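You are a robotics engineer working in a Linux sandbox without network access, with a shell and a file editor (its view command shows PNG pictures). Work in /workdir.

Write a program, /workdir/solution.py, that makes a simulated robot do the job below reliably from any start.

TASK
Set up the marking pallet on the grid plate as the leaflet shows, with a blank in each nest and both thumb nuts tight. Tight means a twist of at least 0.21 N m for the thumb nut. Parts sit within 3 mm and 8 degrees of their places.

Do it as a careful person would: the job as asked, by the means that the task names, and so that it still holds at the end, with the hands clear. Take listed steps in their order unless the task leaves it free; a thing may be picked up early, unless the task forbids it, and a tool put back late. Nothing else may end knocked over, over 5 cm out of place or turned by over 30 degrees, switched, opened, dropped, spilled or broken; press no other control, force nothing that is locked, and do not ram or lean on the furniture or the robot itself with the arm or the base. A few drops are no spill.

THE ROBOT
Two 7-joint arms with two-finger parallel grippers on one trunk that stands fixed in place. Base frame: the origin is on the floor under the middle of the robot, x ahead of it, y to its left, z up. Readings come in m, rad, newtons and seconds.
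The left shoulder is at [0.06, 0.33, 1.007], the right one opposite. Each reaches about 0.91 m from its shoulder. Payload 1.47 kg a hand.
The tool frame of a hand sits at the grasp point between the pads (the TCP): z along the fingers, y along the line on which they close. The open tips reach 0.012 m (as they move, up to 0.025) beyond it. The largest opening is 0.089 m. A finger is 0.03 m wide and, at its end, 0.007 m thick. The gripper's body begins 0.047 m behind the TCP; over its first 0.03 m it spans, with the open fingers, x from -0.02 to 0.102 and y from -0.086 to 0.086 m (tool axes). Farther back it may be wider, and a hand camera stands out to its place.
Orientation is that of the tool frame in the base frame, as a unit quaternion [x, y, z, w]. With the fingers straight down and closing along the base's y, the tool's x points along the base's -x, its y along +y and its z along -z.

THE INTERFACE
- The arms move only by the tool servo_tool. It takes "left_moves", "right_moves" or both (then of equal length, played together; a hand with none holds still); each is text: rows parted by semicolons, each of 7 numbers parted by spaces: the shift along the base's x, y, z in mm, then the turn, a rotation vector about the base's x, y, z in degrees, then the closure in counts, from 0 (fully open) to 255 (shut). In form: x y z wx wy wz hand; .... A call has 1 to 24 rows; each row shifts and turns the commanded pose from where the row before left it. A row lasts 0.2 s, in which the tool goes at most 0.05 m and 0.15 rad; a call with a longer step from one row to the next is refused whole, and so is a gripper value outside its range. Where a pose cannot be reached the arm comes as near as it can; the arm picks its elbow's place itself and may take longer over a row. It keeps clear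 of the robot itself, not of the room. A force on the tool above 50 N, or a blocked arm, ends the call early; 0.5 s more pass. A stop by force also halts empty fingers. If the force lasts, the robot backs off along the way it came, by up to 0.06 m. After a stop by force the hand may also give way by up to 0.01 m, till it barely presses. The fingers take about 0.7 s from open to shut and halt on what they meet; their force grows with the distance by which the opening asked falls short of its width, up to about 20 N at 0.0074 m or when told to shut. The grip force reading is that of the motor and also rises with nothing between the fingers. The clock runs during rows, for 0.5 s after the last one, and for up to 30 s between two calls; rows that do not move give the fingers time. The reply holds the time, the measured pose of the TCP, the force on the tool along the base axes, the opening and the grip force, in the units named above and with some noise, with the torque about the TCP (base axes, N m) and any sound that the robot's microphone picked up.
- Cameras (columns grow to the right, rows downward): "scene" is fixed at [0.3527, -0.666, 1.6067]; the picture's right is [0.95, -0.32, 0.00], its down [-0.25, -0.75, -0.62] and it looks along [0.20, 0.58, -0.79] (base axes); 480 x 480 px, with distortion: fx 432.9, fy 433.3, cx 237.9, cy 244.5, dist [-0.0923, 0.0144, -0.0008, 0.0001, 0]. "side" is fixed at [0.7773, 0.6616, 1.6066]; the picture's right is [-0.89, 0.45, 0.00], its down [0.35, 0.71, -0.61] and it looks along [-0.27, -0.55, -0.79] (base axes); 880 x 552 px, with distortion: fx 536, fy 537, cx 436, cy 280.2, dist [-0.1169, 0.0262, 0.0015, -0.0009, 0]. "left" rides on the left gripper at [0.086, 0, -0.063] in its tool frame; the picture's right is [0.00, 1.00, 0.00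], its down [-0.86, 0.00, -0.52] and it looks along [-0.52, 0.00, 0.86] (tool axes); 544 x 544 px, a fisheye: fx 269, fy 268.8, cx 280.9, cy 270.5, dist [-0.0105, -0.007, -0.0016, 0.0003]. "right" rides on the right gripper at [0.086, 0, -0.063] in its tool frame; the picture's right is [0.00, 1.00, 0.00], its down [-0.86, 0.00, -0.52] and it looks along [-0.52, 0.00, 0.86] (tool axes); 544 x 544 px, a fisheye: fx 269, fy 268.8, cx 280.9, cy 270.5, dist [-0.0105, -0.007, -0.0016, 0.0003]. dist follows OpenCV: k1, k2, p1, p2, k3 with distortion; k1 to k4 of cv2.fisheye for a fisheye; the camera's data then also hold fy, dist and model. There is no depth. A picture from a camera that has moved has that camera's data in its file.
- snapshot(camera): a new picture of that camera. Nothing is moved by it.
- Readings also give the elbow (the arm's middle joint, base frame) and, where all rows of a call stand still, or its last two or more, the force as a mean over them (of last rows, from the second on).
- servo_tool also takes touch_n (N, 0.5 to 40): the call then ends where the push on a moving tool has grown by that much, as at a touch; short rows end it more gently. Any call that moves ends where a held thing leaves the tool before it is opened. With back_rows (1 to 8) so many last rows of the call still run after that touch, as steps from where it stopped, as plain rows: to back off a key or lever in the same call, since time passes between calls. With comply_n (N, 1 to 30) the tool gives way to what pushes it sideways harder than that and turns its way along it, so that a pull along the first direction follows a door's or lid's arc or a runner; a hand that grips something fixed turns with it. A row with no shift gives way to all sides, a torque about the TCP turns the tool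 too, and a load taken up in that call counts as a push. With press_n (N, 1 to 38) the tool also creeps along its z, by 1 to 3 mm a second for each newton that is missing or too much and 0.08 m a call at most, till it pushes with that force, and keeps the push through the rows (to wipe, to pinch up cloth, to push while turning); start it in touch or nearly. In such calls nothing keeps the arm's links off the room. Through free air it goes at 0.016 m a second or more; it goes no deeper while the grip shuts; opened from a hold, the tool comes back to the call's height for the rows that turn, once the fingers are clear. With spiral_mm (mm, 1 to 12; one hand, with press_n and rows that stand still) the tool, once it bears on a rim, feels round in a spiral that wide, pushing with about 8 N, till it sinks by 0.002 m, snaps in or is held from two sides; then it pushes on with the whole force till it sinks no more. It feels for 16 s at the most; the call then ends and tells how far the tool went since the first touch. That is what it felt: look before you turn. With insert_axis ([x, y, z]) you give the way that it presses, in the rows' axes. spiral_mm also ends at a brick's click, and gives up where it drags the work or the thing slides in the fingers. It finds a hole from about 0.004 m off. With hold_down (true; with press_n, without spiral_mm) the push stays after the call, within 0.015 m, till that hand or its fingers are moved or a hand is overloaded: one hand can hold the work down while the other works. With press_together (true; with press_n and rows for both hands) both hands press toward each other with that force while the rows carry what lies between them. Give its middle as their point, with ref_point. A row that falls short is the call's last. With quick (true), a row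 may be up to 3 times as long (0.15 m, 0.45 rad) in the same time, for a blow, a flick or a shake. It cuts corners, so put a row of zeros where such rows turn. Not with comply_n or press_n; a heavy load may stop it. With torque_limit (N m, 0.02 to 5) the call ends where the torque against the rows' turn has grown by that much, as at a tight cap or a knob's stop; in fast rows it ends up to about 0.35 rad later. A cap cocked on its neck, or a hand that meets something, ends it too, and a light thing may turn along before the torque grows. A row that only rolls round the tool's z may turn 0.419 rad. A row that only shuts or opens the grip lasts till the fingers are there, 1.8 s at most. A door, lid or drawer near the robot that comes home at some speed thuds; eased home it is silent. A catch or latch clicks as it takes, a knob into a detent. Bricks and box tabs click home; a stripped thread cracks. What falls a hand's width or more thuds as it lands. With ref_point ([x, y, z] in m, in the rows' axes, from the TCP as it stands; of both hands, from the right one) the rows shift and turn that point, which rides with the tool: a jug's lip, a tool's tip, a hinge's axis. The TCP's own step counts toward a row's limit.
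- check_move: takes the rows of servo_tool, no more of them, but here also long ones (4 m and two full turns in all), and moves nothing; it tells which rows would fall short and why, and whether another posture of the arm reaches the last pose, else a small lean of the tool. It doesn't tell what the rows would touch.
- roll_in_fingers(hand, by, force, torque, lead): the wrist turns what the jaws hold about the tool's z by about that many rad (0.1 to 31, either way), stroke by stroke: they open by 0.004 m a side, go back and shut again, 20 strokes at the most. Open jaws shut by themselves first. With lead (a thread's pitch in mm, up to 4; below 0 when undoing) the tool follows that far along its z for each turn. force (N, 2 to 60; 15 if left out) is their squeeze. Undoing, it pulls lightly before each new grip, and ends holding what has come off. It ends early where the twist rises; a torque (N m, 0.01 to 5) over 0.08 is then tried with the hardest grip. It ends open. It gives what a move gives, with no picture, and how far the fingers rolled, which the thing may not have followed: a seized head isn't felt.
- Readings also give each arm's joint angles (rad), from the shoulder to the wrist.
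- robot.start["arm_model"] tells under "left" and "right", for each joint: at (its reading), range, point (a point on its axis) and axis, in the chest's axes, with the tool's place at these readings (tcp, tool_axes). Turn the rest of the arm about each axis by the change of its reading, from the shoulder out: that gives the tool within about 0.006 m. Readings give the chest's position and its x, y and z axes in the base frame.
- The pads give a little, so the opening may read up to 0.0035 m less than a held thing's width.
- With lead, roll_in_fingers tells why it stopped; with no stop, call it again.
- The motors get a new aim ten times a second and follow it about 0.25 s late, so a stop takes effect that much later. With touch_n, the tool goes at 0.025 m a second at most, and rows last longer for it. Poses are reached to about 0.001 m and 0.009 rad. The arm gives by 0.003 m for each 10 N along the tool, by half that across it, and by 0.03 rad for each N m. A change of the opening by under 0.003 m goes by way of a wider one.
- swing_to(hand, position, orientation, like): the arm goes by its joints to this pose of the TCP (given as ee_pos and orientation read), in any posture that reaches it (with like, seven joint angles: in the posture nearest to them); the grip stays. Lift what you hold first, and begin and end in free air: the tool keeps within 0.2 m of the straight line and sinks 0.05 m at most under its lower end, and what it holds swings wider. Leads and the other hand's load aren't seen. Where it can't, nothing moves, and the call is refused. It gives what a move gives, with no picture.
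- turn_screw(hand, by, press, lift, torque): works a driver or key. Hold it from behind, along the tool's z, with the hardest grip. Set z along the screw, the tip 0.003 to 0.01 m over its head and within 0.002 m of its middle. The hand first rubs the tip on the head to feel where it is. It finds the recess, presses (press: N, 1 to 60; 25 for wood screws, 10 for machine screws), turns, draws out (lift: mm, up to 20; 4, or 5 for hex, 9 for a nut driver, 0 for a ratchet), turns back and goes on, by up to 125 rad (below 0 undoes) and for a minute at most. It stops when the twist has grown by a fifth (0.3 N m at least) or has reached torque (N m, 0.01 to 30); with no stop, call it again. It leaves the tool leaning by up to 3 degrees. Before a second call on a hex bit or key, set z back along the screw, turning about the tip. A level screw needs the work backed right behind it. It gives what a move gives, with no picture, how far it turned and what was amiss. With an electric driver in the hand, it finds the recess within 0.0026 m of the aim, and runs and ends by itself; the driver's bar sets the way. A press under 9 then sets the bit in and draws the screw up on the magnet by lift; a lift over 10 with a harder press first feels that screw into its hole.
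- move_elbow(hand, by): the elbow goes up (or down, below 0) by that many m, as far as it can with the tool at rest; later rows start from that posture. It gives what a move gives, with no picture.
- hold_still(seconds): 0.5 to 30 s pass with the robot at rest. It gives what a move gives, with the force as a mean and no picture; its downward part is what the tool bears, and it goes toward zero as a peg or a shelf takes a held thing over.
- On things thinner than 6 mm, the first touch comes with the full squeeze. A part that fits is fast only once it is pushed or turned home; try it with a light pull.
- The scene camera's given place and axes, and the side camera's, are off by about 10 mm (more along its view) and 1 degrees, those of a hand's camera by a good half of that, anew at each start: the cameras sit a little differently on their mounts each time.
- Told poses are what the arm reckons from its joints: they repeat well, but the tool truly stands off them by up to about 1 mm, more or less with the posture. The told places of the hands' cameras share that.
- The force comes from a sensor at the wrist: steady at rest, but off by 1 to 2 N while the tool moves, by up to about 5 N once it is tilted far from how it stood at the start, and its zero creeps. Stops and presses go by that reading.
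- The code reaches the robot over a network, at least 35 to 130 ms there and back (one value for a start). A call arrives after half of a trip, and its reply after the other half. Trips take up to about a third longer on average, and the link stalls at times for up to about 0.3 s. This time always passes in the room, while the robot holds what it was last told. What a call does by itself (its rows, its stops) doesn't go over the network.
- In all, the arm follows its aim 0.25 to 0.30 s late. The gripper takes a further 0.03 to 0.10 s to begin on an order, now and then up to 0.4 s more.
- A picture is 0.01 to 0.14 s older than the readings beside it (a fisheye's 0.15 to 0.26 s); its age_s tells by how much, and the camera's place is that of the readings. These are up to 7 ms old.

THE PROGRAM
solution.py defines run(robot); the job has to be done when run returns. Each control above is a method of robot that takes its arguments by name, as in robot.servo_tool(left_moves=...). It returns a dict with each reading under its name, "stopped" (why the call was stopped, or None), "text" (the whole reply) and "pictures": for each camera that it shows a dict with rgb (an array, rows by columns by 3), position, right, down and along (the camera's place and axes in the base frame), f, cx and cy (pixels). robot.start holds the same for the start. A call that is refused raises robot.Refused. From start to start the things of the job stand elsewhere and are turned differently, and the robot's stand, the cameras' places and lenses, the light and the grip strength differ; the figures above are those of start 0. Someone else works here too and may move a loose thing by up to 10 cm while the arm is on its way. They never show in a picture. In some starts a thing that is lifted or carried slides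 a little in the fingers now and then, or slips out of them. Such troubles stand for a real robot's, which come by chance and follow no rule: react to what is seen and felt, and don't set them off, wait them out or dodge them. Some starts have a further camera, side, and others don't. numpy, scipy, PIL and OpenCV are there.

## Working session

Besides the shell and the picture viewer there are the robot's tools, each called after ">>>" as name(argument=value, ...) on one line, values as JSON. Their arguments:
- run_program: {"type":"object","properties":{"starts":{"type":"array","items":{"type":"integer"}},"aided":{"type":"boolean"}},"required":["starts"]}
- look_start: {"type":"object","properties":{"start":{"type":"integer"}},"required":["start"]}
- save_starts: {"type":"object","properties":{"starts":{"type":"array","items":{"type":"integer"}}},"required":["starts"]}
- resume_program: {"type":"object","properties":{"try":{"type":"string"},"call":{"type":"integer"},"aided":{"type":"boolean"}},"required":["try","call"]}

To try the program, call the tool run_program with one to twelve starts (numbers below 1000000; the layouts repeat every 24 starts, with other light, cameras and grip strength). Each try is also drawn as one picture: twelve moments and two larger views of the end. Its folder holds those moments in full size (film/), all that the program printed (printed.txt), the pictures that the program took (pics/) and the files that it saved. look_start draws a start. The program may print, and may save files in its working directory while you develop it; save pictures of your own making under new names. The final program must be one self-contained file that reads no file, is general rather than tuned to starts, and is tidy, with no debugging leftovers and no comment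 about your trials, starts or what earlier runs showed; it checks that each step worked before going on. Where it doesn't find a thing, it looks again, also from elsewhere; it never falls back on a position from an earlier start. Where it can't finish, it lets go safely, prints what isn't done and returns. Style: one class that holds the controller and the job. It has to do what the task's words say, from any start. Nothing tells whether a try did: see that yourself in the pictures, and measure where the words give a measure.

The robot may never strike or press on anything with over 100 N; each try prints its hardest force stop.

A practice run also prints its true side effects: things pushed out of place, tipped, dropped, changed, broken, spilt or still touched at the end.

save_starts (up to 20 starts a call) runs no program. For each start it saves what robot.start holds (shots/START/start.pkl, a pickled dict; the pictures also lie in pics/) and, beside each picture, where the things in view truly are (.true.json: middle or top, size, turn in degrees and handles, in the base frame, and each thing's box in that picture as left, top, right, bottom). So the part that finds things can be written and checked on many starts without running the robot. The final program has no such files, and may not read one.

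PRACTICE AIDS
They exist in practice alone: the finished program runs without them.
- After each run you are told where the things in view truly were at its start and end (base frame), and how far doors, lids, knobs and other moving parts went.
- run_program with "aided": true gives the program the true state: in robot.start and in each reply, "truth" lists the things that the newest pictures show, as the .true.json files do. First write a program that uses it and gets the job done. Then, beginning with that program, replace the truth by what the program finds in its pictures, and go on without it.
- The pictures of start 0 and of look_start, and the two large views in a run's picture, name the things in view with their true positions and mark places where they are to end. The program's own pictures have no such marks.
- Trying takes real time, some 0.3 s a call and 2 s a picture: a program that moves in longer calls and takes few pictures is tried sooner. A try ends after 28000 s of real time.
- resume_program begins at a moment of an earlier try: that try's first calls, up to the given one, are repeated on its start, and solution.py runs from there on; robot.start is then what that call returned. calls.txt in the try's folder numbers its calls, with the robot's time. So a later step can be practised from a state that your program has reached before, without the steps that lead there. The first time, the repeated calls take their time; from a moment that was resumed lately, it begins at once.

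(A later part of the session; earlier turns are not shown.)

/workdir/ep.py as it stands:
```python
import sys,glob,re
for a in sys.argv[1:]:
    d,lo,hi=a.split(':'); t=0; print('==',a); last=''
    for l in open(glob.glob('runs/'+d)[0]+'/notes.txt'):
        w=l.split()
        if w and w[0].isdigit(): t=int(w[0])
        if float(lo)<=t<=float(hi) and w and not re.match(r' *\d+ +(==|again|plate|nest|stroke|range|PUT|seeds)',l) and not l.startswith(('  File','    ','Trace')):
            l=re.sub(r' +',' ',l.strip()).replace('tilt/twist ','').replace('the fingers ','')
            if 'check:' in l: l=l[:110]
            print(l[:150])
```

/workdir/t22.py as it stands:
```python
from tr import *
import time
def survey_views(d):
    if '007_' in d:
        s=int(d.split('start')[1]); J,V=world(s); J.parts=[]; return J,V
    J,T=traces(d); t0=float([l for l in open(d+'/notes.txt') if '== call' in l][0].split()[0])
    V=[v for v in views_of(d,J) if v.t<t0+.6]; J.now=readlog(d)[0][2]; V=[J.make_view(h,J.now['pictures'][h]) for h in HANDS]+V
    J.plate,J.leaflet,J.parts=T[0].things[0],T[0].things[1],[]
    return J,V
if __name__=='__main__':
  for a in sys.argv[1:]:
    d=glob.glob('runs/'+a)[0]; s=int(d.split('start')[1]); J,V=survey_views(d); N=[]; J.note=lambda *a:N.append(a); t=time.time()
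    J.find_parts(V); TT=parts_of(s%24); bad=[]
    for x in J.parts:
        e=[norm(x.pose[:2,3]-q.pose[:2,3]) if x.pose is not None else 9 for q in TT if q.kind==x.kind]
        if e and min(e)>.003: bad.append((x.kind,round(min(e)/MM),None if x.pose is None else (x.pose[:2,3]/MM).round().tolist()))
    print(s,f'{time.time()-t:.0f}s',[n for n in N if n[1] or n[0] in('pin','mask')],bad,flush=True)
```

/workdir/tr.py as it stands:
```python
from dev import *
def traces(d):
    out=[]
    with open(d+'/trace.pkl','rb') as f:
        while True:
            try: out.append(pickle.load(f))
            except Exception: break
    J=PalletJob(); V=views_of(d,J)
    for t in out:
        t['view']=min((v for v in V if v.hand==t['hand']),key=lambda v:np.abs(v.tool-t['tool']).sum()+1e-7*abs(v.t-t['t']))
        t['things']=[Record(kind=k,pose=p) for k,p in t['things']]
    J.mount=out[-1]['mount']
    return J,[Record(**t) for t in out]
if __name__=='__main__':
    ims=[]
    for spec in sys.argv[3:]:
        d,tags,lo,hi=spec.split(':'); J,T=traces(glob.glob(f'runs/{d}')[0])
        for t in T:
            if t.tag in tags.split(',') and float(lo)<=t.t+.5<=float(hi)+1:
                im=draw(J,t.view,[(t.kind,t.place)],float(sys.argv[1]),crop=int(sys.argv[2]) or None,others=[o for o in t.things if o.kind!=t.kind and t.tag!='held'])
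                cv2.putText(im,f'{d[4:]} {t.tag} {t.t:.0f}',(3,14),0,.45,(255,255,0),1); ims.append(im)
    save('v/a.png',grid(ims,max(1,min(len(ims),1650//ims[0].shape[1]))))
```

```bash
cd /workdir; (timeout 280 python t22.py 017_start2 020_start120 020_start125 020_start130 022_start20 > v/o1.txt 2>&1 &) ; timeout 280 python t22.py 007_start11 007_start19 007_start1 020_start127 022_start22 > v/o2.txt 2>&1; sleep 5; cat v/o1.txt v/o2.txt | cut -c1-230
```

```text
2 52s [('mask', False, [0.73]), ('target', True, [0.52, 0.41, 0.22]), ('pin', False, [0.47, 0.43, 0.39, 0.38, 0.38, 0.37, 0.23])] []
120 35s [('mask', False, [0.75]), ('pin', False, [0.48, 0.47, 0.46, 0.38, 0.36, 0.32, 0.17])] []
125 32s [('mask', False, [0.59]), ('pin', False, [0.49, 0.47, 0.47, 0.45, 0.4, 0.39, 0.19])] []
130 33s [('mask', False, [0.71]), ('pin', False, [0.47, 0.43, 0.42, 0.4, 0.36, 0.32, 0.25])] []
11 33s [('mask', False, [0.62]), ('pin', False, [0.49, 0.48, 0.46, 0.35, 0.32, 0.3, 0.17])] []
19 30s [('mask', False, [0.75]), ('pin', False, [0.56, 0.5, 0.47, 0.46, 0.41, 0.4, 0.27])] []
1 30s [('mask', False, [0.7]), ('pin', False, [0.48, 0.45, 0.43, 0.42, 0.4, 0.36, 0.21])] []
127 33s [('mask', False, [0.75]), ('pin', False, [0.51, 0.49, 0.44, 0.43, 0.39, 0.38, 0.16])] []
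22 35s [('mask', False, [0.69]), ('pin', False, [0.57, 0.52, 0.51, 0.48, 0.44, 0.42, 0.21])] []
```

>>> run_program(starts=[2,5,7,8,10,13,15,18,21,23], aided=true)

```text
start 2: the program ran to its end; ended at 3149 s after 1440 calls; force stops 0; side effects: none; picture: runs/024_start2/film.png
truly, at the start (base frame, m): grid plate middle [0.643, 0.097, 0.771], turned -89.0 degrees; locating pin middle [0.762, -0.023, 0.755], turned 118.0 degrees; locating pin middle [0.575, -0.272, 0.755], turned 19.0 degrees; locating pin middle [0.588, -0.2, 0.755], turned -166.0 degrees; locating pin middle [0.83, -0.227, 0.755], turned -173.0 degrees; locating pin middle [0.564, -0.085, 0.755], turned 56.0 degrees; locating pin middle [0.684, -0.153, 0.755], turned -25.0 degrees; camera target middle [0.565, -0.223, 0.753], turned 113.0 degrees; camera target middle [0.553, -0.135, 0.753], turned -28.0 degrees; round nest middle [0.546, 0.345, 0.747], turned -176.0 degrees; cylinder cap middle [0.738, 0.375, 0.75], turned 126.0 degrees; oblong nest middle [0.585, 0.451, 0.747], turned 82.0 degrees; spool cover middle [0.448, 0.359, 0.75], turned 129.0 degrees; hexagon nest middle [0.77, 0.171, 0.747], turned 13.0 degrees; gland blank middle [0.728, 0.284, 0.75], turned 113.0 degrees; marking mask middle [0.524, 0.103, 0.749], turned -89.0 degrees
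truly, at the end (base frame, m): grid plate middle [0.643, 0.097, 0.771], turned -89.0 degrees; locating pin middle [0.601, 0.171, 0.761], turned 125.0 degrees; locating pin middle [0.605, 0.021, 0.761], turned 51.0 degrees; locating pin middle [0.683, 0.097, 0.761], turned -142.0 degrees; locating pin middle [0.685, 0.023, 0.761], turned -158.0 degrees; locating pin middle [0.681, 0.173, 0.761], turned 86.0 degrees; locating pin middle [0.603, 0.096, 0.761], turned -32.0 degrees; camera target middle [0.606, -0.029, 0.76], turned -153.0 degrees; camera target middle [0.68, 0.223, 0.76], turned -42.0 degrees; round nest middle [0.642, 0.172, 0.767], turned 91.0 degrees; cylinder cap middle [0.642, 0.172, 0.777], turned 158.0 degrees; oblong nest middle [0.644, 0.096, 0.767], turned 91.0 degrees; spool cover middle [0.644, 0.096, 0.777], turned 91.0 degrees; hexagon nest middle [0.645, 0.021, 0.767], turned 91.0 degrees; gland blank middle [0.645, 0.021, 0.777], turned 91.0 degrees; marking mask middle [0.643, 0.096, 0.796], turned 91.0 degrees
Not done: nut, nut

start 5: the program ran to its end; ended at 1116 s after 643 calls; force stops 0; side effects: none; picture: runs/024_start5/film.png
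truly, at the start (base frame, m): grid plate middle [0.607, 0.021, 0.771], turned -85.0 degrees; locating pin middle [0.59, -0.349, 0.755], turned 43.0 degrees; locating pin middle [0.469, -0.409, 0.755], turned 27.0 degrees; locating pin middle [0.576, -0.165, 0.755], turned 32.0 degrees; locating pin middle [0.69, -0.377, 0.755], turned -9.0 degrees; locating pin middle [0.5, -0.157, 0.755], turned -92.0 degrees; locating pin middle [0.556, -0.409, 0.755], turned 93.0 degrees; camera target middle [0.669, -0.167, 0.753], turned -13.0 degrees; camera target middle [0.423, -0.019, 0.753], turned 173.0 degrees; round nest middle [0.762, 0.089, 0.747], turned 176.0 degrees; cylinder cap middle [0.538, 0.299, 0.75], turned 165.0 degrees; oblong nest middle [0.774, 0.428, 0.747], turned -10.0 degrees; spool cover middle [0.605, 0.275, 0.75], turned -37.0 degrees; hexagon nest middle [0.744, 0.247, 0.747], turned -61.0 degrees; gland blank middle [0.58, 0.392, 0.75], turned -139.0 degrees; marking mask middle [0.486, 0.023, 0.749], turned -90.0 degrees
truly, at the end (base frame, m): grid plate middle [0.608, 0.021, 0.771], turned -85.0 degrees; locating pin middle [0.568, 0.017, 0.761], turned 83.0 degrees; locating pin middle [0.655, -0.051, 0.761], turned 61.0 degrees; locating pin middle [0.641, 0.099, 0.761], turned 39.0 degrees; locating pin middle [0.648, 0.024, 0.761], turned 23.0 degrees; locating pin middle [0.561, 0.092, 0.761], turned -142.0 degrees; locating pin middle [0.575, -0.058, 0.761], turned 143.0 degrees; camera target middle [0.579, -0.107, 0.76], turned -8.0 degrees; camera target middle [0.636, 0.149, 0.76], turned 148.0 degrees; round nest middle [0.602, 0.095, 0.767], turned -85.0 degrees; cylinder cap middle [0.602, 0.095, 0.777], turned -171.0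 degrees; oblong nest middle [0.608, 0.02, 0.767], turned 95.0 degrees; spool cover middle [0.609, 0.02, 0.777], turned -85.0 degrees; hexagon nest middle [0.615, -0.055, 0.767], turned -85.0 degrees; gland blank middle [0.615, -0.055, 0.777], turned -145.0 degrees; marking mask middle [0.608, 0.021, 0.796], turned -85.0 degrees
The pallet is set up and both thumb nuts are tight.

start 7: the program ran to its end; ended at 2215 s after 1053 calls; force stops 0; side effects: none; picture: runs/024_start7/film.png
truly, at the start (base frame, m): grid plate middle [0.645, 0.131, 0.771], turned -86.0 degrees; locating pin middle [0.711, -0.213, 0.755], turned -80.0 degrees; locating pin middle [0.614, -0.041, 0.755], turned 88.0 degrees; locating pin middle [0.63, -0.133, 0.755], turned -116.0 degrees; locating pin middle [0.788, -0.167, 0.755], turned 107.0 degrees; locating pin middle [0.516, -0.347, 0.755], turned 83.0 degrees; locating pin middle [0.718, -0.135, 0.755], turned -53.0 degrees; camera target middle [0.667, -0.145, 0.753], turned -127.0 degrees; camera target middle [0.724, -0.09, 0.753], turned 75.0 degrees; round nest middle [0.793, 0.376, 0.747], turned -7.0 degrees; cylinder cap middle [0.505, 0.481, 0.75], turned -157.0 degrees; oblong nest middle [0.608, 0.464, 0.747], turned 1.0 degrees; spool cover middle [0.495, 0.365, 0.75], turned -111.0 degrees; hexagon nest middle [0.662, 0.347, 0.747], turned 71.0 degrees; gland blank middle [0.487, 0.297, 0.75], turned 110.0 degrees; marking mask middle [0.464, 0.069, 0.749], turned -85.0 degrees
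truly, at the end (base frame, m): grid plate middle [0.645, 0.131, 0.771], turned -86.0 degrees; locating pin middle [0.61, 0.055, 0.761], turned -58.0 degrees; locating pin middle [0.601, 0.204, 0.761], turned 171.0 degrees; locating pin middle [0.68, 0.209, 0.761], turned -106.0 degrees; locating pin middle [0.685, 0.134, 0.761], turned 135.0 degrees; locating pin middle [0.69, 0.059, 0.761], turned 121.0 degrees; locating pin middle [0.606, 0.129, 0.761], turned -15.0 degrees; camera target middle [0.613, 0.004, 0.76], turned -100.0 degrees; camera target middle [0.678, 0.259, 0.76], turned 94.0 degrees; round nest middle [0.641, 0.207, 0.767], turned -87.0 degrees; cylinder cap middle [0.641, 0.207, 0.777], turned -112.0 degrees; oblong nest middle [0.646, 0.131, 0.767], turned -86.0 degrees; spool cover middle [0.646, 0.131, 0.777], turned -86.0 degrees; hexagon nest middle [0.651, 0.057, 0.767], turned 93.0 degrees; gland blank middle [0.651, 0.057, 0.777], turned 33.0 degrees; marking mask middle [0.646, 0.131, 0.796], turned -86.0 degrees
Not done: nut, nut

start 8: the program ran to its end; ended at 1103 s after 640 calls; force stops 0; side effects: none; picture: runs/024_start8/film.png
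truly, at the start (base frame, m): grid plate middle [0.696, 0.034, 0.771], turned -86.0 degrees; locating pin middle [0.715, -0.278, 0.755], turned -126.0 degrees; locating pin middle [0.516, -0.152, 0.755], turned 75.0 degrees; locating pin middle [0.549, -0.408, 0.755], turned -81.0 degrees; locating pin middle [0.702, -0.189, 0.755], turned 42.0 degrees; locating pin middle [0.726, -0.315, 0.755], turned 162.0 degrees; locating pin middle [0.635, -0.24, 0.755], turned 61.0 degrees; camera target middle [0.443, -0.135, 0.753], turned 47.0 degrees; camera target middle [0.437, -0.069, 0.753], turned 117.0 degrees; round nest middle [0.595, 0.289, 0.747], turned -65.0 degrees; cylinder cap middle [0.459, 0.453, 0.75], turned 46.0 degrees; oblong nest middle [0.714, 0.415, 0.747], turned -112.0 degrees; spool cover middle [0.482, 0.257, 0.75], turned 29.0 degrees; hexagon nest middle [0.87, 0.361, 0.747], turned -166.0 degrees; gland blank middle [0.773, 0.29, 0.75], turned 167.0 degrees; marking mask middle [0.504, 0.05, 0.749], turned -94.0 degrees
truly, at the end (base frame, m): grid plate middle [0.696, 0.035, 0.771], turned -86.0 degrees; locating pin middle [0.737, 0.037, 0.761], turned 132.0 degrees; locating pin middle [0.652, 0.107, 0.761], turned 138.0 degrees; locating pin middle [0.742, -0.038, 0.761], turned -14.0 degrees; locating pin middle [0.732, 0.112, 0.761], turned 61.0 degrees; locating pin middle [0.662, -0.043, 0.761], turned -178.0 degrees; locating pin middle [0.657, 0.032, 0.761], turned 16.0 degrees; camera target middle [0.665, -0.093, 0.76], turned 36.0 degrees; camera target middle [0.728, 0.162, 0.76], turned -58.0 degrees; round nest middle [0.692, 0.109, 0.767], turned -86.0 degrees; cylinder cap middle [0.692, 0.109, 0.777], turned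 6.0 degrees; oblong nest middle [0.697, 0.034, 0.767], turned -86.0 degrees; spool cover middle [0.698, 0.034, 0.777], turned 94.0 degrees; hexagon nest middle [0.702, -0.04, 0.767], turned -86.0 degrees; gland blank middle [0.703, -0.04, 0.777], turned 93.0 degrees; marking mask middle [0.697, 0.035, 0.796], turned -86.0 degrees
The pallet is set up and both thumb nuts are tight.

start 10: the program ran to its end; ended at 2384 s after 1209 calls; force stops 0; side effects: none; picture: runs/024_start10/film.png
truly, at the start (base frame, m): grid plate middle [0.659, 0.205, 0.771], turned -92.0 degrees; locating pin middle [0.587, -0.11, 0.755], turned -165.0 degrees; locating pin middle [0.432, 0.126, 0.755], turned 50.0 degrees; locating pin middle [0.582, -0.179, 0.755], turned 126.0 degrees; locating pin middle [0.795, -0.177, 0.755], turned 48.0 degrees; locating pin middle [0.708, 0.022, 0.755], turned -123.0 degrees; locating pin middle [0.449, 0.084, 0.755], turned -108.0 degrees; camera target middle [0.437, 0.049, 0.753], turned 146.0 degrees; camera target middle [0.628, -0.028, 0.753], turned 10.0 degrees; round nest middle [0.779, 0.275, 0.747], turned -14.0 degrees; cylinder cap middle [0.687, 0.505, 0.75], turned -18.0 degrees; oblong nest middle [0.86, 0.517, 0.747], turned 35.0 degrees; spool cover middle [0.489, 0.402, 0.75], turned -134.0 degrees; hexagon nest middle [0.616, 0.412, 0.747], turned -91.0 degrees; gland blank middle [0.561, 0.593, 0.75], turned -35.0 degrees; marking mask middle [0.524, 0.138, 0.749], turned -102.0 degrees
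truly, at the end (base frame, m): grid plate middle [0.659, 0.205, 0.771], turned -92.0 degrees; locating pin middle [0.699, 0.204, 0.761], turned -134.0 degrees; locating pin middle [0.621, 0.282, 0.761], turned 78.0 degrees; locating pin middle [0.617, 0.131, 0.761], turned 129.0 degrees; locating pin middle [0.697, 0.129, 0.761], turned 77.0 degrees; locating pin middle [0.701, 0.279, 0.761], turned -102.0 degrees; locating pin middle [0.619, 0.207, 0.761], turned -32.0 degrees; camera target middle [0.615, 0.081, 0.76], turned 75.0 degrees; camera target middle [0.703, 0.329, 0.76], turned 100.0 degrees; round nest middle [0.662, 0.28, 0.767], turned -92.0 degrees; cylinder cap middle [0.687, 0.505, 0.75], turned -18.0 degrees; oblong nest middle [0.66, 0.206, 0.767], turned 88.0 degrees; spool cover middle [0.489, 0.402, 0.75], turned -134.0 degrees; hexagon nest middle [0.658, 0.13, 0.767], turned -92.0 degrees; gland blank middle [0.561, 0.593, 0.75], turned -35.0 degrees; marking mask middle [0.529, 0.148, 0.749], turned -101.0 degrees
Not done: round blank, oblong blank, hexagon blank, mask, nut, nut

start 13: the program ran to its end; ended at 3334 s after 1960 calls; force stops 0; side effects: none; picture: runs/024_start13/film.png
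truly, at the start (base frame, m): grid plate middle [0.648, -0.01, 0.771], turned -90.0 degrees; locating pin middle [0.703, -0.193, 0.755], turned -121.0 degrees; locating pin middle [0.624, -0.2, 0.755], turned -36.0 degrees; locating pin middle [0.651, -0.281, 0.755], turned -95.0 degrees; locating pin middle [0.774, -0.192, 0.755], turned -80.0 degrees; locating pin middle [0.448, -0.076, 0.755], turned -48.0 degrees; locating pin middle [0.612, -0.266, 0.755], turned -136.0 degrees; camera target middle [0.739, -0.198, 0.753], turned 86.0 degrees; camera target middle [0.667, -0.21, 0.753], turned -119.0 degrees; round nest middle [0.648, 0.254, 0.747], turned -23.0 degrees; cylinder cap middle [0.467, 0.206, 0.75], turned 159.0 degrees; oblong nest middle [0.529, 0.349, 0.747], turned 69.0 degrees; spool cover middle [0.731, 0.33, 0.75], turned 101.0 degrees; hexagon nest middle [0.775, 0.165, 0.747], turned 2.0 degrees; gland blank middle [0.524, 0.25, 0.75], turned 172.0 degrees; marking mask middle [0.513, -0.012, 0.749], turned -92.0 degrees
truly, at the end (base frame, m): grid plate middle [0.648, -0.01, 0.771], turned -90.0 degrees; locating pin middle [0.703, -0.193, 0.755], turned -121.0 degrees; locating pin middle [0.624, -0.2, 0.755], turned -36.0 degrees; locating pin middle [0.651, -0.281, 0.755], turned -95.0 degrees; locating pin middle [0.774, -0.192, 0.755], turned -80.0 degrees; locating pin middle [0.519, -0.031, 0.749], turned 51.0 degrees; locating pin middle [0.612, -0.266, 0.755], turned -136.0 degrees; camera target middle [0.739, -0.198, 0.753], turned 86.0 degrees; camera target middle [0.667, -0.21, 0.753], turned -119.0 degrees; round nest middle [0.648, 0.254, 0.747], turned -23.0 degrees; cylinder cap middle [0.467, 0.206, 0.75],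 turned 159.0 degrees; oblong nest middle [0.529, 0.349, 0.747], turned 69.0 degrees; spool cover middle [0.731, 0.33, 0.75], turned 101.0 degrees; hexagon nest middle [0.775, 0.165, 0.747], turned 2.0 degrees; gland blank middle [0.524, 0.25, 0.75], turned 172.0 degrees; marking mask middle [0.517, -0.026, 0.749], turned -92.0 degrees
Not done: pin, pin, pin, pin, pin, pin, spacer, spacer, target, target, round nest, oblong nest, hexagon nest, round blank, oblong blank, hexagon blank, mask, nut, nut

start 15: the program ran to its end; ended at 1875 s after 1110 calls; force stops 0; side effects: none; picture: runs/024_start15/film.png
truly, at the start (base frame, m): grid plate middle [0.635, 0.042, 0.771], turned -87.0 degrees; locating pin middle [0.64, -0.28, 0.755], turned -40.0 degrees; locating pin middle [0.61, -0.319, 0.755], turned 125.0 degrees; locating pin middle [0.57, -0.179, 0.755], turned -28.0 degrees; locating pin middle [0.514, -0.361, 0.755], turned 172.0 degrees; locating pin middle [0.667, -0.159, 0.755], turned 73.0 degrees; locating pin middle [0.441, 0.024, 0.755], turned 42.0 degrees; camera target middle [0.904, -0.301, 0.753], turned -41.0 degrees; camera target middle [0.626, -0.171, 0.753], turned -114.0 degrees; round nest middle [0.583, 0.402, 0.747], turned -68.0 degrees; cylinder cap middle [0.742, 0.25, 0.75], turned -18.0 degrees; oblong nest middle [0.734, 0.386, 0.747], turned 13.0 degrees; spool cover middle [0.748, 0.08, 0.75], turned -61.0 degrees; hexagon nest middle [0.565, 0.267, 0.747], turned 48.0 degrees; gland blank middle [0.461, 0.424, 0.75], turned -176.0 degrees; marking mask middle [0.497, 0.048, 0.749], turned -87.0 degrees
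truly, at the end (base frame, m): grid plate middle [0.635, 0.042, 0.771], turned -87.0 degrees; locating pin middle [0.675, 0.044, 0.761], turned -43.0 degrees; locating pin middle [0.6, -0.035, 0.761], turned -53.0 degrees; locating pin middle [0.68, -0.031, 0.761], turned 128.0 degrees; locating pin middle [0.672, 0.119, 0.761], turned 93.0 degrees; locating pin middle [0.592, 0.115, 0.761], turned -53.0 degrees; camera target middle [0.602, -0.085, 0.76], turned -24.0 degrees; camera target middle [0.669, 0.169, 0.76], turned -144.0 degrees; round nest middle [0.632, 0.117, 0.767], turned -87.0 degrees; cylinder cap middle [0.632, 0.116, 0.777], turned -9.0 degrees; oblong nest middle [0.636, 0.042, 0.767], turned 94.0 degrees; spool cover middle [0.636, 0.042, 0.777], turned -86.0 degrees; hexagon nest middle [0.64, -0.033, 0.767], turned 93.0 degrees; gland blank middle [0.64, -0.034, 0.777], turned -147.0 degrees; marking mask middle [0.636, 0.042, 0.796], turned -87.0 degrees; mask spacer middle [0.642, -0.082, 0.774], turned -130.0 degrees
The pallet is set up and both thumb nuts are tight.

start 18: the program ran to its end; ended at 1981 s after 1078 calls; force stops 0; side effects: none; picture: runs/024_start18/film.png
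truly, at the start (base frame, m): grid plate middle [0.685, 0.144, 0.771], turned -92.0 degrees; locating pin middle [0.644, -0.167, 0.755], turned 150.0 degrees; locating pin middle [0.687, -0.309, 0.755], turned -132.0 degrees; locating pin middle [0.59, -0.272, 0.755], turned -166.0 degrees; locating pin middle [0.581, -0.182, 0.755], turned 103.0 degrees; locating pin middle [0.558, 0.021, 0.755], turned -112.0 degrees; locating pin middle [0.514, -0.305, 0.755], turned -22.0 degrees; camera target middle [0.598, -0.107, 0.753], turned -43.0 degrees; camera target middle [0.436, -0.116, 0.753], turned 168.0 degrees; round nest middle [0.64, 0.403, 0.747], turned -73.0 degrees; cylinder cap middle [0.449, 0.31, 0.75], turned 113.0 degrees; oblong nest middle [0.479, 0.431, 0.747], turned -105.0 degrees; spool cover middle [0.515, 0.328, 0.75], turned -156.0 degrees; hexagon nest middle [0.825, 0.339, 0.747], turned 96.0 degrees; gland blank middle [0.786, 0.5, 0.75], turned 139.0 degrees; marking mask middle [0.498, 0.092, 0.749], turned -92.0 degrees
truly, at the end (base frame, m): grid plate middle [0.685, 0.144, 0.771], turned -93.0 degrees; locating pin middle [0.729, 0.217, 0.761], turned -169.0 degrees; locating pin middle [0.642, 0.071, 0.761], turned -79.0 degrees; locating pin middle [0.726, 0.142, 0.761], turned -137.0 degrees; locating pin middle [0.646, 0.146, 0.761], turned 155.0 degrees; locating pin middle [0.649, 0.221, 0.761], turned -92.0 degrees; locating pin middle [0.722, 0.067, 0.761], turned 9.0 degrees; camera target middle [0.731, 0.267, 0.76], turned -74.0 degrees; camera target middle [0.64, 0.021, 0.76], turned -180.0 degrees; round nest middle [0.689, 0.219, 0.767], turned 87.0 degrees; cylinder cap middle [0.69, 0.219, 0.777], turned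 37.0 degrees; oblong nest middle [0.686, 0.144, 0.767], turned -92.0 degrees; spool cover middle [0.687, 0.143, 0.777], turned -92.0 degrees; hexagon nest middle [0.683, 0.068, 0.767], turned 87.0 degrees; gland blank middle [0.683, 0.068, 0.777], turned 87.0 degrees; marking mask middle [0.686, 0.144, 0.796], turned -93.0 degrees
Not done: spacer, nut

start 21: the program ran to its end; ended at 1410 s after 697 calls; force stops 0; side effects: mp nest1 on the floor; picture: runs/024_start21/film.png
truly, at the start (base frame, m): grid plate middle [0.608, 0.04, 0.771], turned -88.0 degrees; locating pin middle [0.45, -0.134, 0.755], turned -168.0 degrees; locating pin middle [0.607, -0.14, 0.755], turned 160.0 degrees; locating pin middle [0.586, -0.387, 0.755], turned 32.0 degrees; locating pin middle [0.538, -0.333, 0.755], turned 161.0 degrees; locating pin middle [0.73, -0.263, 0.755], turned 97.0 degrees; locating pin middle [0.51, -0.089, 0.755], turned -112.0 degrees; camera target middle [0.664, -0.24, 0.753], turned 124.0 degrees; camera target middle [0.612, -0.274, 0.753], turned -10.0 degrees; round nest middle [0.46, 0.331, 0.747], turned 104.0 degrees; cylinder cap middle [0.538, 0.42, 0.75], turned 9.0 degrees; oblong nest middle [0.66, 0.414, 0.747], turned 74.0 degrees; spool cover middle [0.748, 0.289, 0.75], turned 47.0 degrees; hexagon nest middle [0.595, 0.288, 0.747], turned -78.0 degrees; gland blank middle [0.43, 0.415, 0.75], turned -102.0 degrees; marking mask middle [0.417, 0.069, 0.749], turned 97.0 degrees
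truly, at the end (base frame, m): grid plate middle [0.608, 0.04, 0.771], turned -88.0 degrees; locating pin middle [0.568, 0.039, 0.761], turned -152.0 degrees; locating pin middle [0.646, 0.116, 0.761], turned 82.0 degrees; locating pin middle [0.65, -0.034, 0.761], turned 64.0 degrees; locating pin middle [0.569, -0.036, 0.761], turned -63.0 degrees; locating pin middle [0.647, 0.041, 0.761], turned 47.0 degrees; locating pin middle [0.566, 0.113, 0.761], turned -99.0 degrees; camera target middle [0.644, 0.166, 0.76], turned 141.0 degrees; camera target middle [0.571, -0.086, 0.76], turned 69.0 degrees; round nest middle [0.607, 0.114, 0.767], turned 92.0 degrees; cylinder cap middle [0.538, 0.42, 0.75], turned 9.0 degrees; oblong nest middle [0.367, 0.598, 0.007], turned -101.0 degrees; spool cover middle [0.748, 0.289, 0.75], turned 47.0 degrees; hexagon nest middle [0.595, 0.288, 0.747], turned -78.0 degrees; gland blank middle [0.43, 0.415, 0.75], turned -102.0 degrees; marking mask middle [0.417, 0.069, 0.749], turned 97.0 degrees
Not done: oblong nest, hexagon nest, round blank, oblong blank, hexagon blank, mask, nut, nut

start 23: the program ran to its end; ended at 4449 s after 2743 calls; force stops 0; side effects: none; picture: runs/024_start23/film.png
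truly, at the start (base frame, m): grid plate middle [0.687, 0.073, 0.771], turned -88.0 degrees; locating pin middle [0.754, -0.292, 0.755], turned 98.0 degrees; locating pin middle [0.576, -0.258, 0.755], turned 161.0 degrees; locating pin middle [0.814, 0.056, 0.755], turned 74.0 degrees; locating pin middle [0.82, -0.225, 0.755], turned 114.0 degrees; locating pin middle [0.483, 0.137, 0.755], turned 160.0 degrees; locating pin middle [0.59, -0.36, 0.755], turned 103.0 degrees; camera target middle [0.545, -0.338, 0.753], turned 104.0 degrees; camera target middle [0.581, -0.298, 0.753], turned -21.0 degrees; round nest middle [0.704, 0.338, 0.747], turned -165.0 degrees; cylinder cap middle [0.782, 0.385, 0.75], turned -45.0 degrees; oblong nest middle [0.825, 0.471, 0.747], turned -95.0 degrees; spool cover middle [0.511, 0.432, 0.75], turned -114.0 degrees; hexagon nest middle [0.592, 0.344, 0.747], turned 71.0 degrees; gland blank middle [0.628, 0.486, 0.75], turned 109.0 degrees; marking mask middle [0.543, 0.069, 0.749], turned -92.0 degrees
truly, at the end (base frame, m): grid plate middle [0.687, 0.073, 0.771], turned -88.0 degrees; locating pin middle [0.754, -0.292, 0.755], turned 98.0 degrees; locating pin middle [0.576, -0.258, 0.755], turned 161.0 degrees; locating pin middle [0.814, 0.056, 0.755], turned 74.0 degrees; locating pin middle [0.82, -0.225, 0.755], turned 114.0 degrees; locating pin middle [0.573, 0.134, 0.745], turned -132.0 degrees; locating pin middle [0.59, -0.36, 0.755], turned 103.0 degrees; camera target middle [0.545, -0.338, 0.753], turned 104.0 degrees; camera target middle [0.581, -0.298, 0.753], turned -21.0 degrees; round nest middle [0.704, 0.338, 0.747], turned -165.0 degrees; cylinder cap middle [0.782, 0.385, 0.75], turned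 -45.0 degrees; oblong nest middle [0.825, 0.471, 0.747], turned -95.0 degrees; spool cover middle [0.511, 0.432, 0.75], turned -114.0 degrees; hexagon nest middle [0.592, 0.344, 0.747], turned 71.0 degrees; gland blank middle [0.628, 0.486, 0.75], turned 109.0 degrees; marking mask middle [0.529, 0.221, 0.758], turned -44.0 degrees
Not done: pin, pin, pin, pin, pin, pin, spacer, spacer, target, target, round nest, oblong nest, hexagon nest, round blank, oblong blank, hexagon blank, mask, nut, nut
```

```bash
cd /workdir; python ds.py 024 | cut -c1-330; python ep.py 024_start13:90:520 | grep -v "held\|touch" | cut -c1-125 | head -42
```

```text
start10 ok×5 pin@229+164 S  | target@683+430 wS  | oblong nest@1388+279 ccc  | hexagon nest@1667+712 SwwSw 
start13 ok×0 pin@83+3245 Scwwwcwww FAIL search cut short
start15 ok×6 pin@340+244 Sm  | pin@584+136 Sm  | pin@720+284 Scc  | spacer@1034+59 c  | oblong blank@1394+200 S 
start18 ok×6 pin@209+505 S  | spacer@874+290 S FAIL no arm can grip or move it | round nest@1264+208 S  | oblong nest@1472+195 S 
start2 ok×5 oblong nest@783+504 S  | hexagon nest@1287+193 S  | mask@1626+1518 S 
start21 ok×3 pin@274+130 Sm  | target@670+182 S  | oblong nest@880+530 w FAIL search cut short
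start23 ok×0 pin@80+4365 ScccmccccccccmmmmwcwwcS FAIL too many attempts failed
start5 ok×6 oblong nest@528+232 SS 
start7 ok×5 pin@141+173 S  | mask@1212+998 SS 
start8 ok×5 hexagon nest@748+166 c 
61 drops 4 failed
== 024_start13:90:520
117 see pin [-0.2 -0. ] 0.0 merit 0.54
122 shut 10.0 miss [-0.6 -0.3 -0.5] grip 28.1
123 DROP pin 6 10
pin: it slipped out of the fingers.
127 TRUTH [[0.503, -0.023, 0.75]] trail [[608.0, 65.0], [448.0, -76.0]]
150 recheck mask [-0.5 0.5 0.4] 0.73 1620
157 candidate [499.5 -22.8 754.3] up 0.36 True 0.38 0.22
165 recheck mask [-0.6 0.5 2. ] 0.71 1646
173 candidate [499. -23.2 754. ] up 0.0 False 0.41 0.22
196 recheck mask [-0.5 0.4 0.2] 0.74 1492
202 candidate [501.4 -22.5 747.5] up 0.0 False 0.47 0.44
202 SHOVE pin left [ 40. -70.8] cost 11.8 [513.3 21.7 777. ] [506.1 -5.3 777. ]
223 shoved [ -7.3 -26.9 -0.2] None
224 TRUTH [[0.502, -0.029, 0.75]] trail [[494.0, -49.0], [501.0, -23.0]]
254 recheck mask [-0.7 0.3 2.5] 0.74 1619
261 candidate [498.5 -28.9 754.7] up 0.0 False 0.47 0.25
269 recheck mask [-0.1 0.4 1.5] 0.7 1640
276 candidate [503.7 -28.9 750.7] up 0.0 False 0.47 0.49
276 SHOVE pin left [ 0. -53.8] cost 8.0 [503.7 4.4 772.8] [503.7 -23.6 772.8]
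297 shoved [ 0.9 -18. 1.5] stopped in row 6 (left hand): the force on the tool changed by as much as was asked; the commanded
298 TRUTH [[0.504, -0.051, 0.75]] trail [[505.0, -47.0], [504.0, -29.0]]
328 recheck mask [ 1.8 -0.6 1. ] 0.53 1576
340 recheck mask [ 2. -0.6 1.9] 0.54 1615
346 candidate [500.4 -48.9 753.1] up 0.0 False 0.46 0.31
367 recheck mask [-0. 0.2 -1.4] 0.54 1642
374 candidate [506.1 -17.6 759.8] up 0.0 False 0.22 0.12
377 candidate [521.7 36.1 759.8] up 0.64 True 0.22 0.16
385 recheck mask [-0. -0.5 -1.5] 0.5 1554
392 candidate [543.6 -74.1 745. ] up 0.0 False 0.34 0.29
420 recheck mask [-0.5 -1.2 -2.5] 0.56 1096
426 candidate [ 529. -161.2 745.3] up 0.0 False 0.42 0.35
429 candidate [ 520.7 -112.5 747. ] up 0.0 False 0.17 0.12
437 recheck mask [-0.4 -0.9 -1.4] 0.59 1093
437 recheck nut [-0.7 -0.6 0. ] 0.81 183
443 candidate [ 515.9 -170.5 745. ] up 0.0 False 0.31 0.33
446 candidate [ 515.4 -117.9 757.2] up 0.91 True 0.18 0.09
469 recheck mask [-0.2 -0. -0.9] 0.51 1610
476 candidate [514.7 46.4 748.7] up 0.0 False 0.2 0.18
484 recheck mask [-0.5 -0.1 -5.4] 0.48 1618
491 candidate [513.6 46.1 755.2] up 0.0 False 0.2 0.15
505 check: right hand would fall short: row 12, 13, 14 (row 12: joint 1 at its end (1 is at the shoulder); sho
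```

```bash
cd /workdir; python ep.py 024_start23:90:700 | grep -v "held\|touch" | cut -c1-135 | head -48; grep -h "FAILED\|Error" runs/024_start{23,13,10,21,18,15,2}/notes.txt | cut -c1-120
```

```text
== 024_start23:90:700
120 see pin [ 0.3 -0. ] 0.0 merit 0.5
124 shut 9.9 miss [-0.5 0.4 -0.4] grip 27.9
126 DROP pin 5 8
pin: it slipped out of the fingers.
130 TRUTH [[0.542, 0.145, 0.748]] trail [[644.0, 145.0], [483.0, 137.0]]
149 recheck mask [-0. 0.2 -3.7] 0.48 1526
156 candidate [543.2 147.8 747.6] up 0.0 False 0.51 0.5
156 SHOVE pin left [ 0. -70.2] cost 6.3 [567. 147.8 772.8] [511. 147.8 772.8]
167 shoved [-19.6 -0.1 1.8] stopped in row 6 (left hand): the force on the tool changed by as much as was asked; the commanded pose now
168 TRUTH [[0.534, 0.146, 0.749]] trail [[524.0, 148.0], [543.0, 148.0]]
190 recheck mask [-2.9 1.1 26.9] 0.5 1530
197 candidate [539.1 146.5 755.5] up 0.0 False 0.48 0.46
197 PICK pin left [ 62. -20.2] roll 0.0 cost 10.9 gap 0.024 stage at [527.6 156.2 755.5]
202 see pin [-3.3 1.3] -2.7 merit 0.19
208 shut 0.0 miss [-2.2 0.2 -0. ] grip 22.7
pin: did not close on it.
211 TRUTH [[0.537, 0.148, 0.748]] trail [[539.0, 147.0]]
233 recheck mask [ 0.5 0.4 30.3] 0.35 1405
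237 candidate [464.1 140.5 745. ] up 0.0 False 0.15 0.16
245 recheck mask [-0.6 0.5 17.1] 0.4 1265
251 candidate [454.1 133.8 745. ] up 0.0 False 0.16 0.15
280 recheck mask [-2.2 0.4 -0.9] 0.6 1436
288 candidate [538.4 147.9 745.1] up 0.0 False 0.32 0.29
295 recheck mask [0.5 0.6 0.9] 0.56 1218
320 recheck mask [ 0.5 -0.2 0.5] 0.58 1558
327 candidate [570.6 119.4 745. ] up 0.0 False 0.3 0.3
330 candidate [532.3 52.1 760.1] up 0.77 True 0.25 0.14
338 recheck mask [ 0.4 -0.6 1.7] 0.59 1650
345 candidate [570.1 112. 745. ] up 0.0 False 0.51 0.42
348 candidate [529.5 88.7 748.5] up 0.0 False 0.24 0.19
374 recheck mask [-0.6 -0.3 -1.1] 0.58 1482
381 candidate [538.8 149.2 749.1] up 0.0 False 0.36 0.36
388 recheck mask [ 1.6 0.1 15.1] 0.4 1374
396 candidate [569. 114.3 745. ] up 0.0 False 0.52 0.55
396 PICK pin left [-5. 22.9] roll 0.0 cost 48.0 gap 0.024 stage at [568.8 129.3 745. ]
402 see pin [2. 2.4] 0.1 merit 0.31
407 shut 0.0 miss [ 0.3 0.2 -0.1] grip 23.0
pin: did not close on it.
410 TRUTH [[0.537, 0.148, 0.748]] trail [[569.0, 114.0]]
434 recheck mask [-0.2 0.7 -2.4] 0.6 1029
441 candidate [561.9 188.3 748.4] up 0.0 False 0.27 0.27
449 recheck mask [-0.6 -0.4 2.5] 0.55 1190
455 candidate [560.1 -61.3 751.1] up 0.51 True 0.22 0.13
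483 recheck mask [-0.1 -0.1 -0.1] 0.72 1481
487 candidate [464.7 146.7 745. ] up 0.0 False 0.15 0.17
495 recheck mask [ 0.3 -0.4 1.9] 0.59 1618
502 candidate [569.8 115.5 745. ] up 0.0 False 0.58 0.46
FAILED pin too many attempts failed
    if number >= LAST or self.now["time_s"] > 1900: raise LookupError("end of test")
LookupError: end of test
FAILED pin search cut short
    if number >= LAST or self.now["time_s"] > 1900: raise LookupError("end of test")
LookupError: end of test
    if number >= LAST or self.now["time_s"] > 1900: raise LookupError("end of test")
LookupError: end of test
FAILED oblong nest search cut short
    if self.now["time_s"] > getattr(self, "deadline", 1e9): raise LookupError("search cut short")
LookupError: search cut short
FAILED spacer no arm can grip or move it
    if number >= LAST or self.now["time_s"] > 1900: raise LookupError("end of test")
LookupError: end of test
    if number >= LAST or self.now["time_s"] > 1900: raise LookupError("end of test")
LookupError: end of test
```

```bash
cd /workdir; python tr.py 1.0 400 024_start13:candidate:200:203 024_start23:candidate:155:157 024_start18:candidate:1140:1165 024_start10:see:1700:1800; python ep.py 024_start18:874:1170 024_start21:880:960 024_start10:1388:1800| grep -v "held\|touch\|recheck" | cut -c1-135
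```

```text
== 024_start18:874:1170
874 seat spacer [0.9 0.1 0. ] support 0.91 62 merit 0.72
874 PICK spacer right [ 28. -11.] roll -0.0 cost 4.2 gap 0.016 at [ 855.1 -179. 740. ]
885 see spacer [ 0.1 -1. ] 0.0 merit 0.72
891 shut 18.8 miss [ 0.6 0.2 -0.8] grip 27.7
893 DROP spacer 1 11
spacer: it slipped out of the fingers.
898 TRUTH [] trail [[680.0, 19.0], [855.0, -180.0]]
921 candidate [ 862.9 -163.3 750. ] up 0.0 False 1.14 1.23
921 SHOVE spacer right [40. 35.2] cost 24.9 [ 829.4 -196.8 771. ] [ 849.2 -177. 771. ]
932 shoved [14.7 15.2 0.5] stopped in row 6 (right hand): the force on the tool changed by as much as was asked; the commanded pose now
934 TRUTH [] trail [[878.0, -148.0], [863.0, -163.0]]
969 candidate [ 870.4 -156.5 752.1] up 0.17 True 0.25 1.01
969 SHOVE spacer right [40. 19.9] cost 43.6 [ 874.7 -184.8 774.8] [ 860.7 -160.6 774.8]
980 shoved [-14.1 23.3 0.2] None
982 TRUTH [] trail [[856.0, -133.0], [870.0, -156.0]]
1016 candidate [ 858.3 -144.7 750. ] up 0.0 False 0.43 0.49
1121 candidate [ 858.5 -143.2 750. ] up 0.0 False 0.38 0.45
1135 candidate [ 858.1 -141.9 756.6] up 0.97 True 0.35 0.33
1150 candidate [ 858.1 -143.6 750. ] up 0.0 False 0.42 0.47
FAILED spacer no arm can grip or move it
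1164 PICK target left [ 0. -5.9] roll 0.0 cost 2.5 gap 0.016 at [ 598.7 -108.4 740. ]
== 024_start21:880:960
880 seat round nest [ 1.4 -0.2 -1.6] support 0.85 410 merit 0.77
880 FLIPTEST oblong nest
880 PICK oblong nest left [ 55. -23.5] roll -0.0 cost 50.6 gap 0.024 stage at [659.8 414.1 754. ]
885 see oblong nest [ 0.1 -0. ] 0.1 merit 0.93
890 shut 49.9 miss [0.4 0.1 0.2] grip 21.5
899 down [463.6 297. 792. ] 0.0 0.0 [-0.2 0. 0.6]
902 PICK oblong nest left [55. 37.3] roll -0.0 cost 9.7 gap 0.024 stage at [463.6 297. 792. ]
913 see oblong nest [-0.5 -0.1] -0.2 merit 0.63
917 shut 49.9 miss [-0.3 0.1 -0.7] grip 22.3
927 down [457.5 293.5 745. ] 1.0 -0.005 [ 0.6 -0.3 -4.3]
930 PICK oblong nest left [ 0. -24.7] roll 0.0 cost 0.8 gap 0.016 at [457.5 293.5 740. ]
933 see oblong nest [ 0.4 -0.2] 0.0 merit 0.86
933 PICK oblong nest left [-35. -25.] roll 0.0 cost 49.2 gap 0.024 stage at [457.9 293.3 754. ]
937 see oblong nest [-0.3 0.3] -0.0 merit 0.82
941 shut 49.9 miss [-0.7 -0.1 -0.1] grip 21.8
950 down [454. 299.6 792. ] 0.0 0.0 [-0.4 0.9 -0.3]
953 PICK oblong nest left [-35. -52.2] roll -0.0 cost 9.2 gap 0.024 stage at [454. 299.6 792. ]
== 024_start10:1388:1800
1388 seat round nest [ 1.1 -0.1 -5.1] support 0.83 407 merit 0.79
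1388 FLIPTEST oblong nest
1388 SHOVE oblong nest left [40. -8.6] cost 3.8 [849.3 449.2 771. ] [849.3 477.2 771. ]
1400 shoved [-0.2 28.3 -0.5] None
1401 TRUTH [[0.863, 0.527, 0.747]] trail [[860.0, 544.0], [860.0, 516.0]]
1442 candidate [862.6 526.9 747. ] up 1.0 False 1.41 1.41
1442 PICK oblong nest left [ 28. -34.2] roll -0.0 cost 39.3 gap 0.036 stage at [862.6 526.9 740. ]
1447 see oblong nest [0.1 0. ] -0.0 merit 0.92
1452 shut 0.0 miss [-5.3 -0.6 6.1] grip 22.4
oblong nest: did not close on it.
1455 TRUTH [[0.864, 0.514, 0.747]] trail [[863.0, 527.0]]
1488 candidate [864. 513.9 747. ] up 1.0 False 1.4 1.41
1488 PICK oblong nest left [ 28. -31.2] roll 0.0 cost 39.0 gap 0.036 stage at [864. 513.9 740. ]
1493 see oblong nest [0.1 0.1] 0.1 merit 0.92
1498 shut 0.0 miss [-4.9 1.7 6.4] grip 21.9
oblong nest: did not close on it.
1502 TRUTH [[0.866, 0.497, 0.747]] trail [[864.0, 514.0]]
1534 candidate [865.6 496.6 747. ] up 1.0 False 1.4 1.41
1534 SHOVE oblong nest left [ 20. -12.9] cost 4.1 [787.7 496.6 770.6] [815.7 496.6 770.6]
1547 shoved [28.2 0.6 0.6] None
1549 TRUTH [[0.873, 0.5, 0.747]] trail [[894.0, 497.0], [866.0, 497.0]]
1587 candidate [872.8 499.7 747. ] up 1.0 False 1.41 1.41
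1587 PICK oblong nest left [ 28. -31.2] roll -0.0 cost 39.4 gap 0.036 stage at [872.8 499.7 740. ]
1592 see oblong nest [ 0.2 -0.4] 0.0 merit 0.92
1598 shut 10.4 miss [-1.7 1.1 2.4] grip 27.8
oblong nest: did not close on it.
1602 TRUTH [[0.872, 0.518, 0.747]] trail [[873.0, 500.0]]
1640 candidate [872.1 518.1 747. ] up 1.0 False 1.4 1.41
1640 PICK oblong nest left [ 35. -32.1] roll -0.0 cost 5.8 gap 0.016 at [872.1 518.1 740. ]
1644 see oblong nest [0.1 0.1] 0.1 merit 0.92
1649 shut 50.0 miss [ 0.5 -0.2 -0.9] grip 28.1
1663 press 0.4 [0.8 0.3 0.4] F [-5. -0.2 11.7]
1667 seat oblong nest [ 0.9 -0.1 -6.3] support 0.79 381 merit 0.48
1667 PICK hexagon nest left [ 0. -9.2] roll 0.0 cost 2.7 gap 0.016 at [615.7 412. 740. ]
1671 see hexagon nest [0.5 0. ] -0.2 merit 0.57
1675 shut 50.0 miss [ 0.1 -0.6 -0.4] grip 27.6
1677 DROP hexagon nest 11 12
hexagon nest: it slipped out of the fingers.
1682 TRUTH [[0.657, 0.161, 0.775]] trail [[657.0, 130.0], [616.0, 412.0]]
1738 candidate [657.1 161.4 774.7] up 0.94 True 0.73 0.73
1738 SHOVE hexagon nest left [ 0. -72.5] cost 4.4 [594. 161.4 791.1] [682. 161.4 791.1]
1745 shoved [ 0.1 -1.1 7.4] stopped in row 10 (left hand): the force on the tool changed by as much as was asked; the commanded pose no
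1747 TRUTH [[0.658, 0.161, 0.775]] trail [[657.0, 160.0], [657.0, 161.0]]
```

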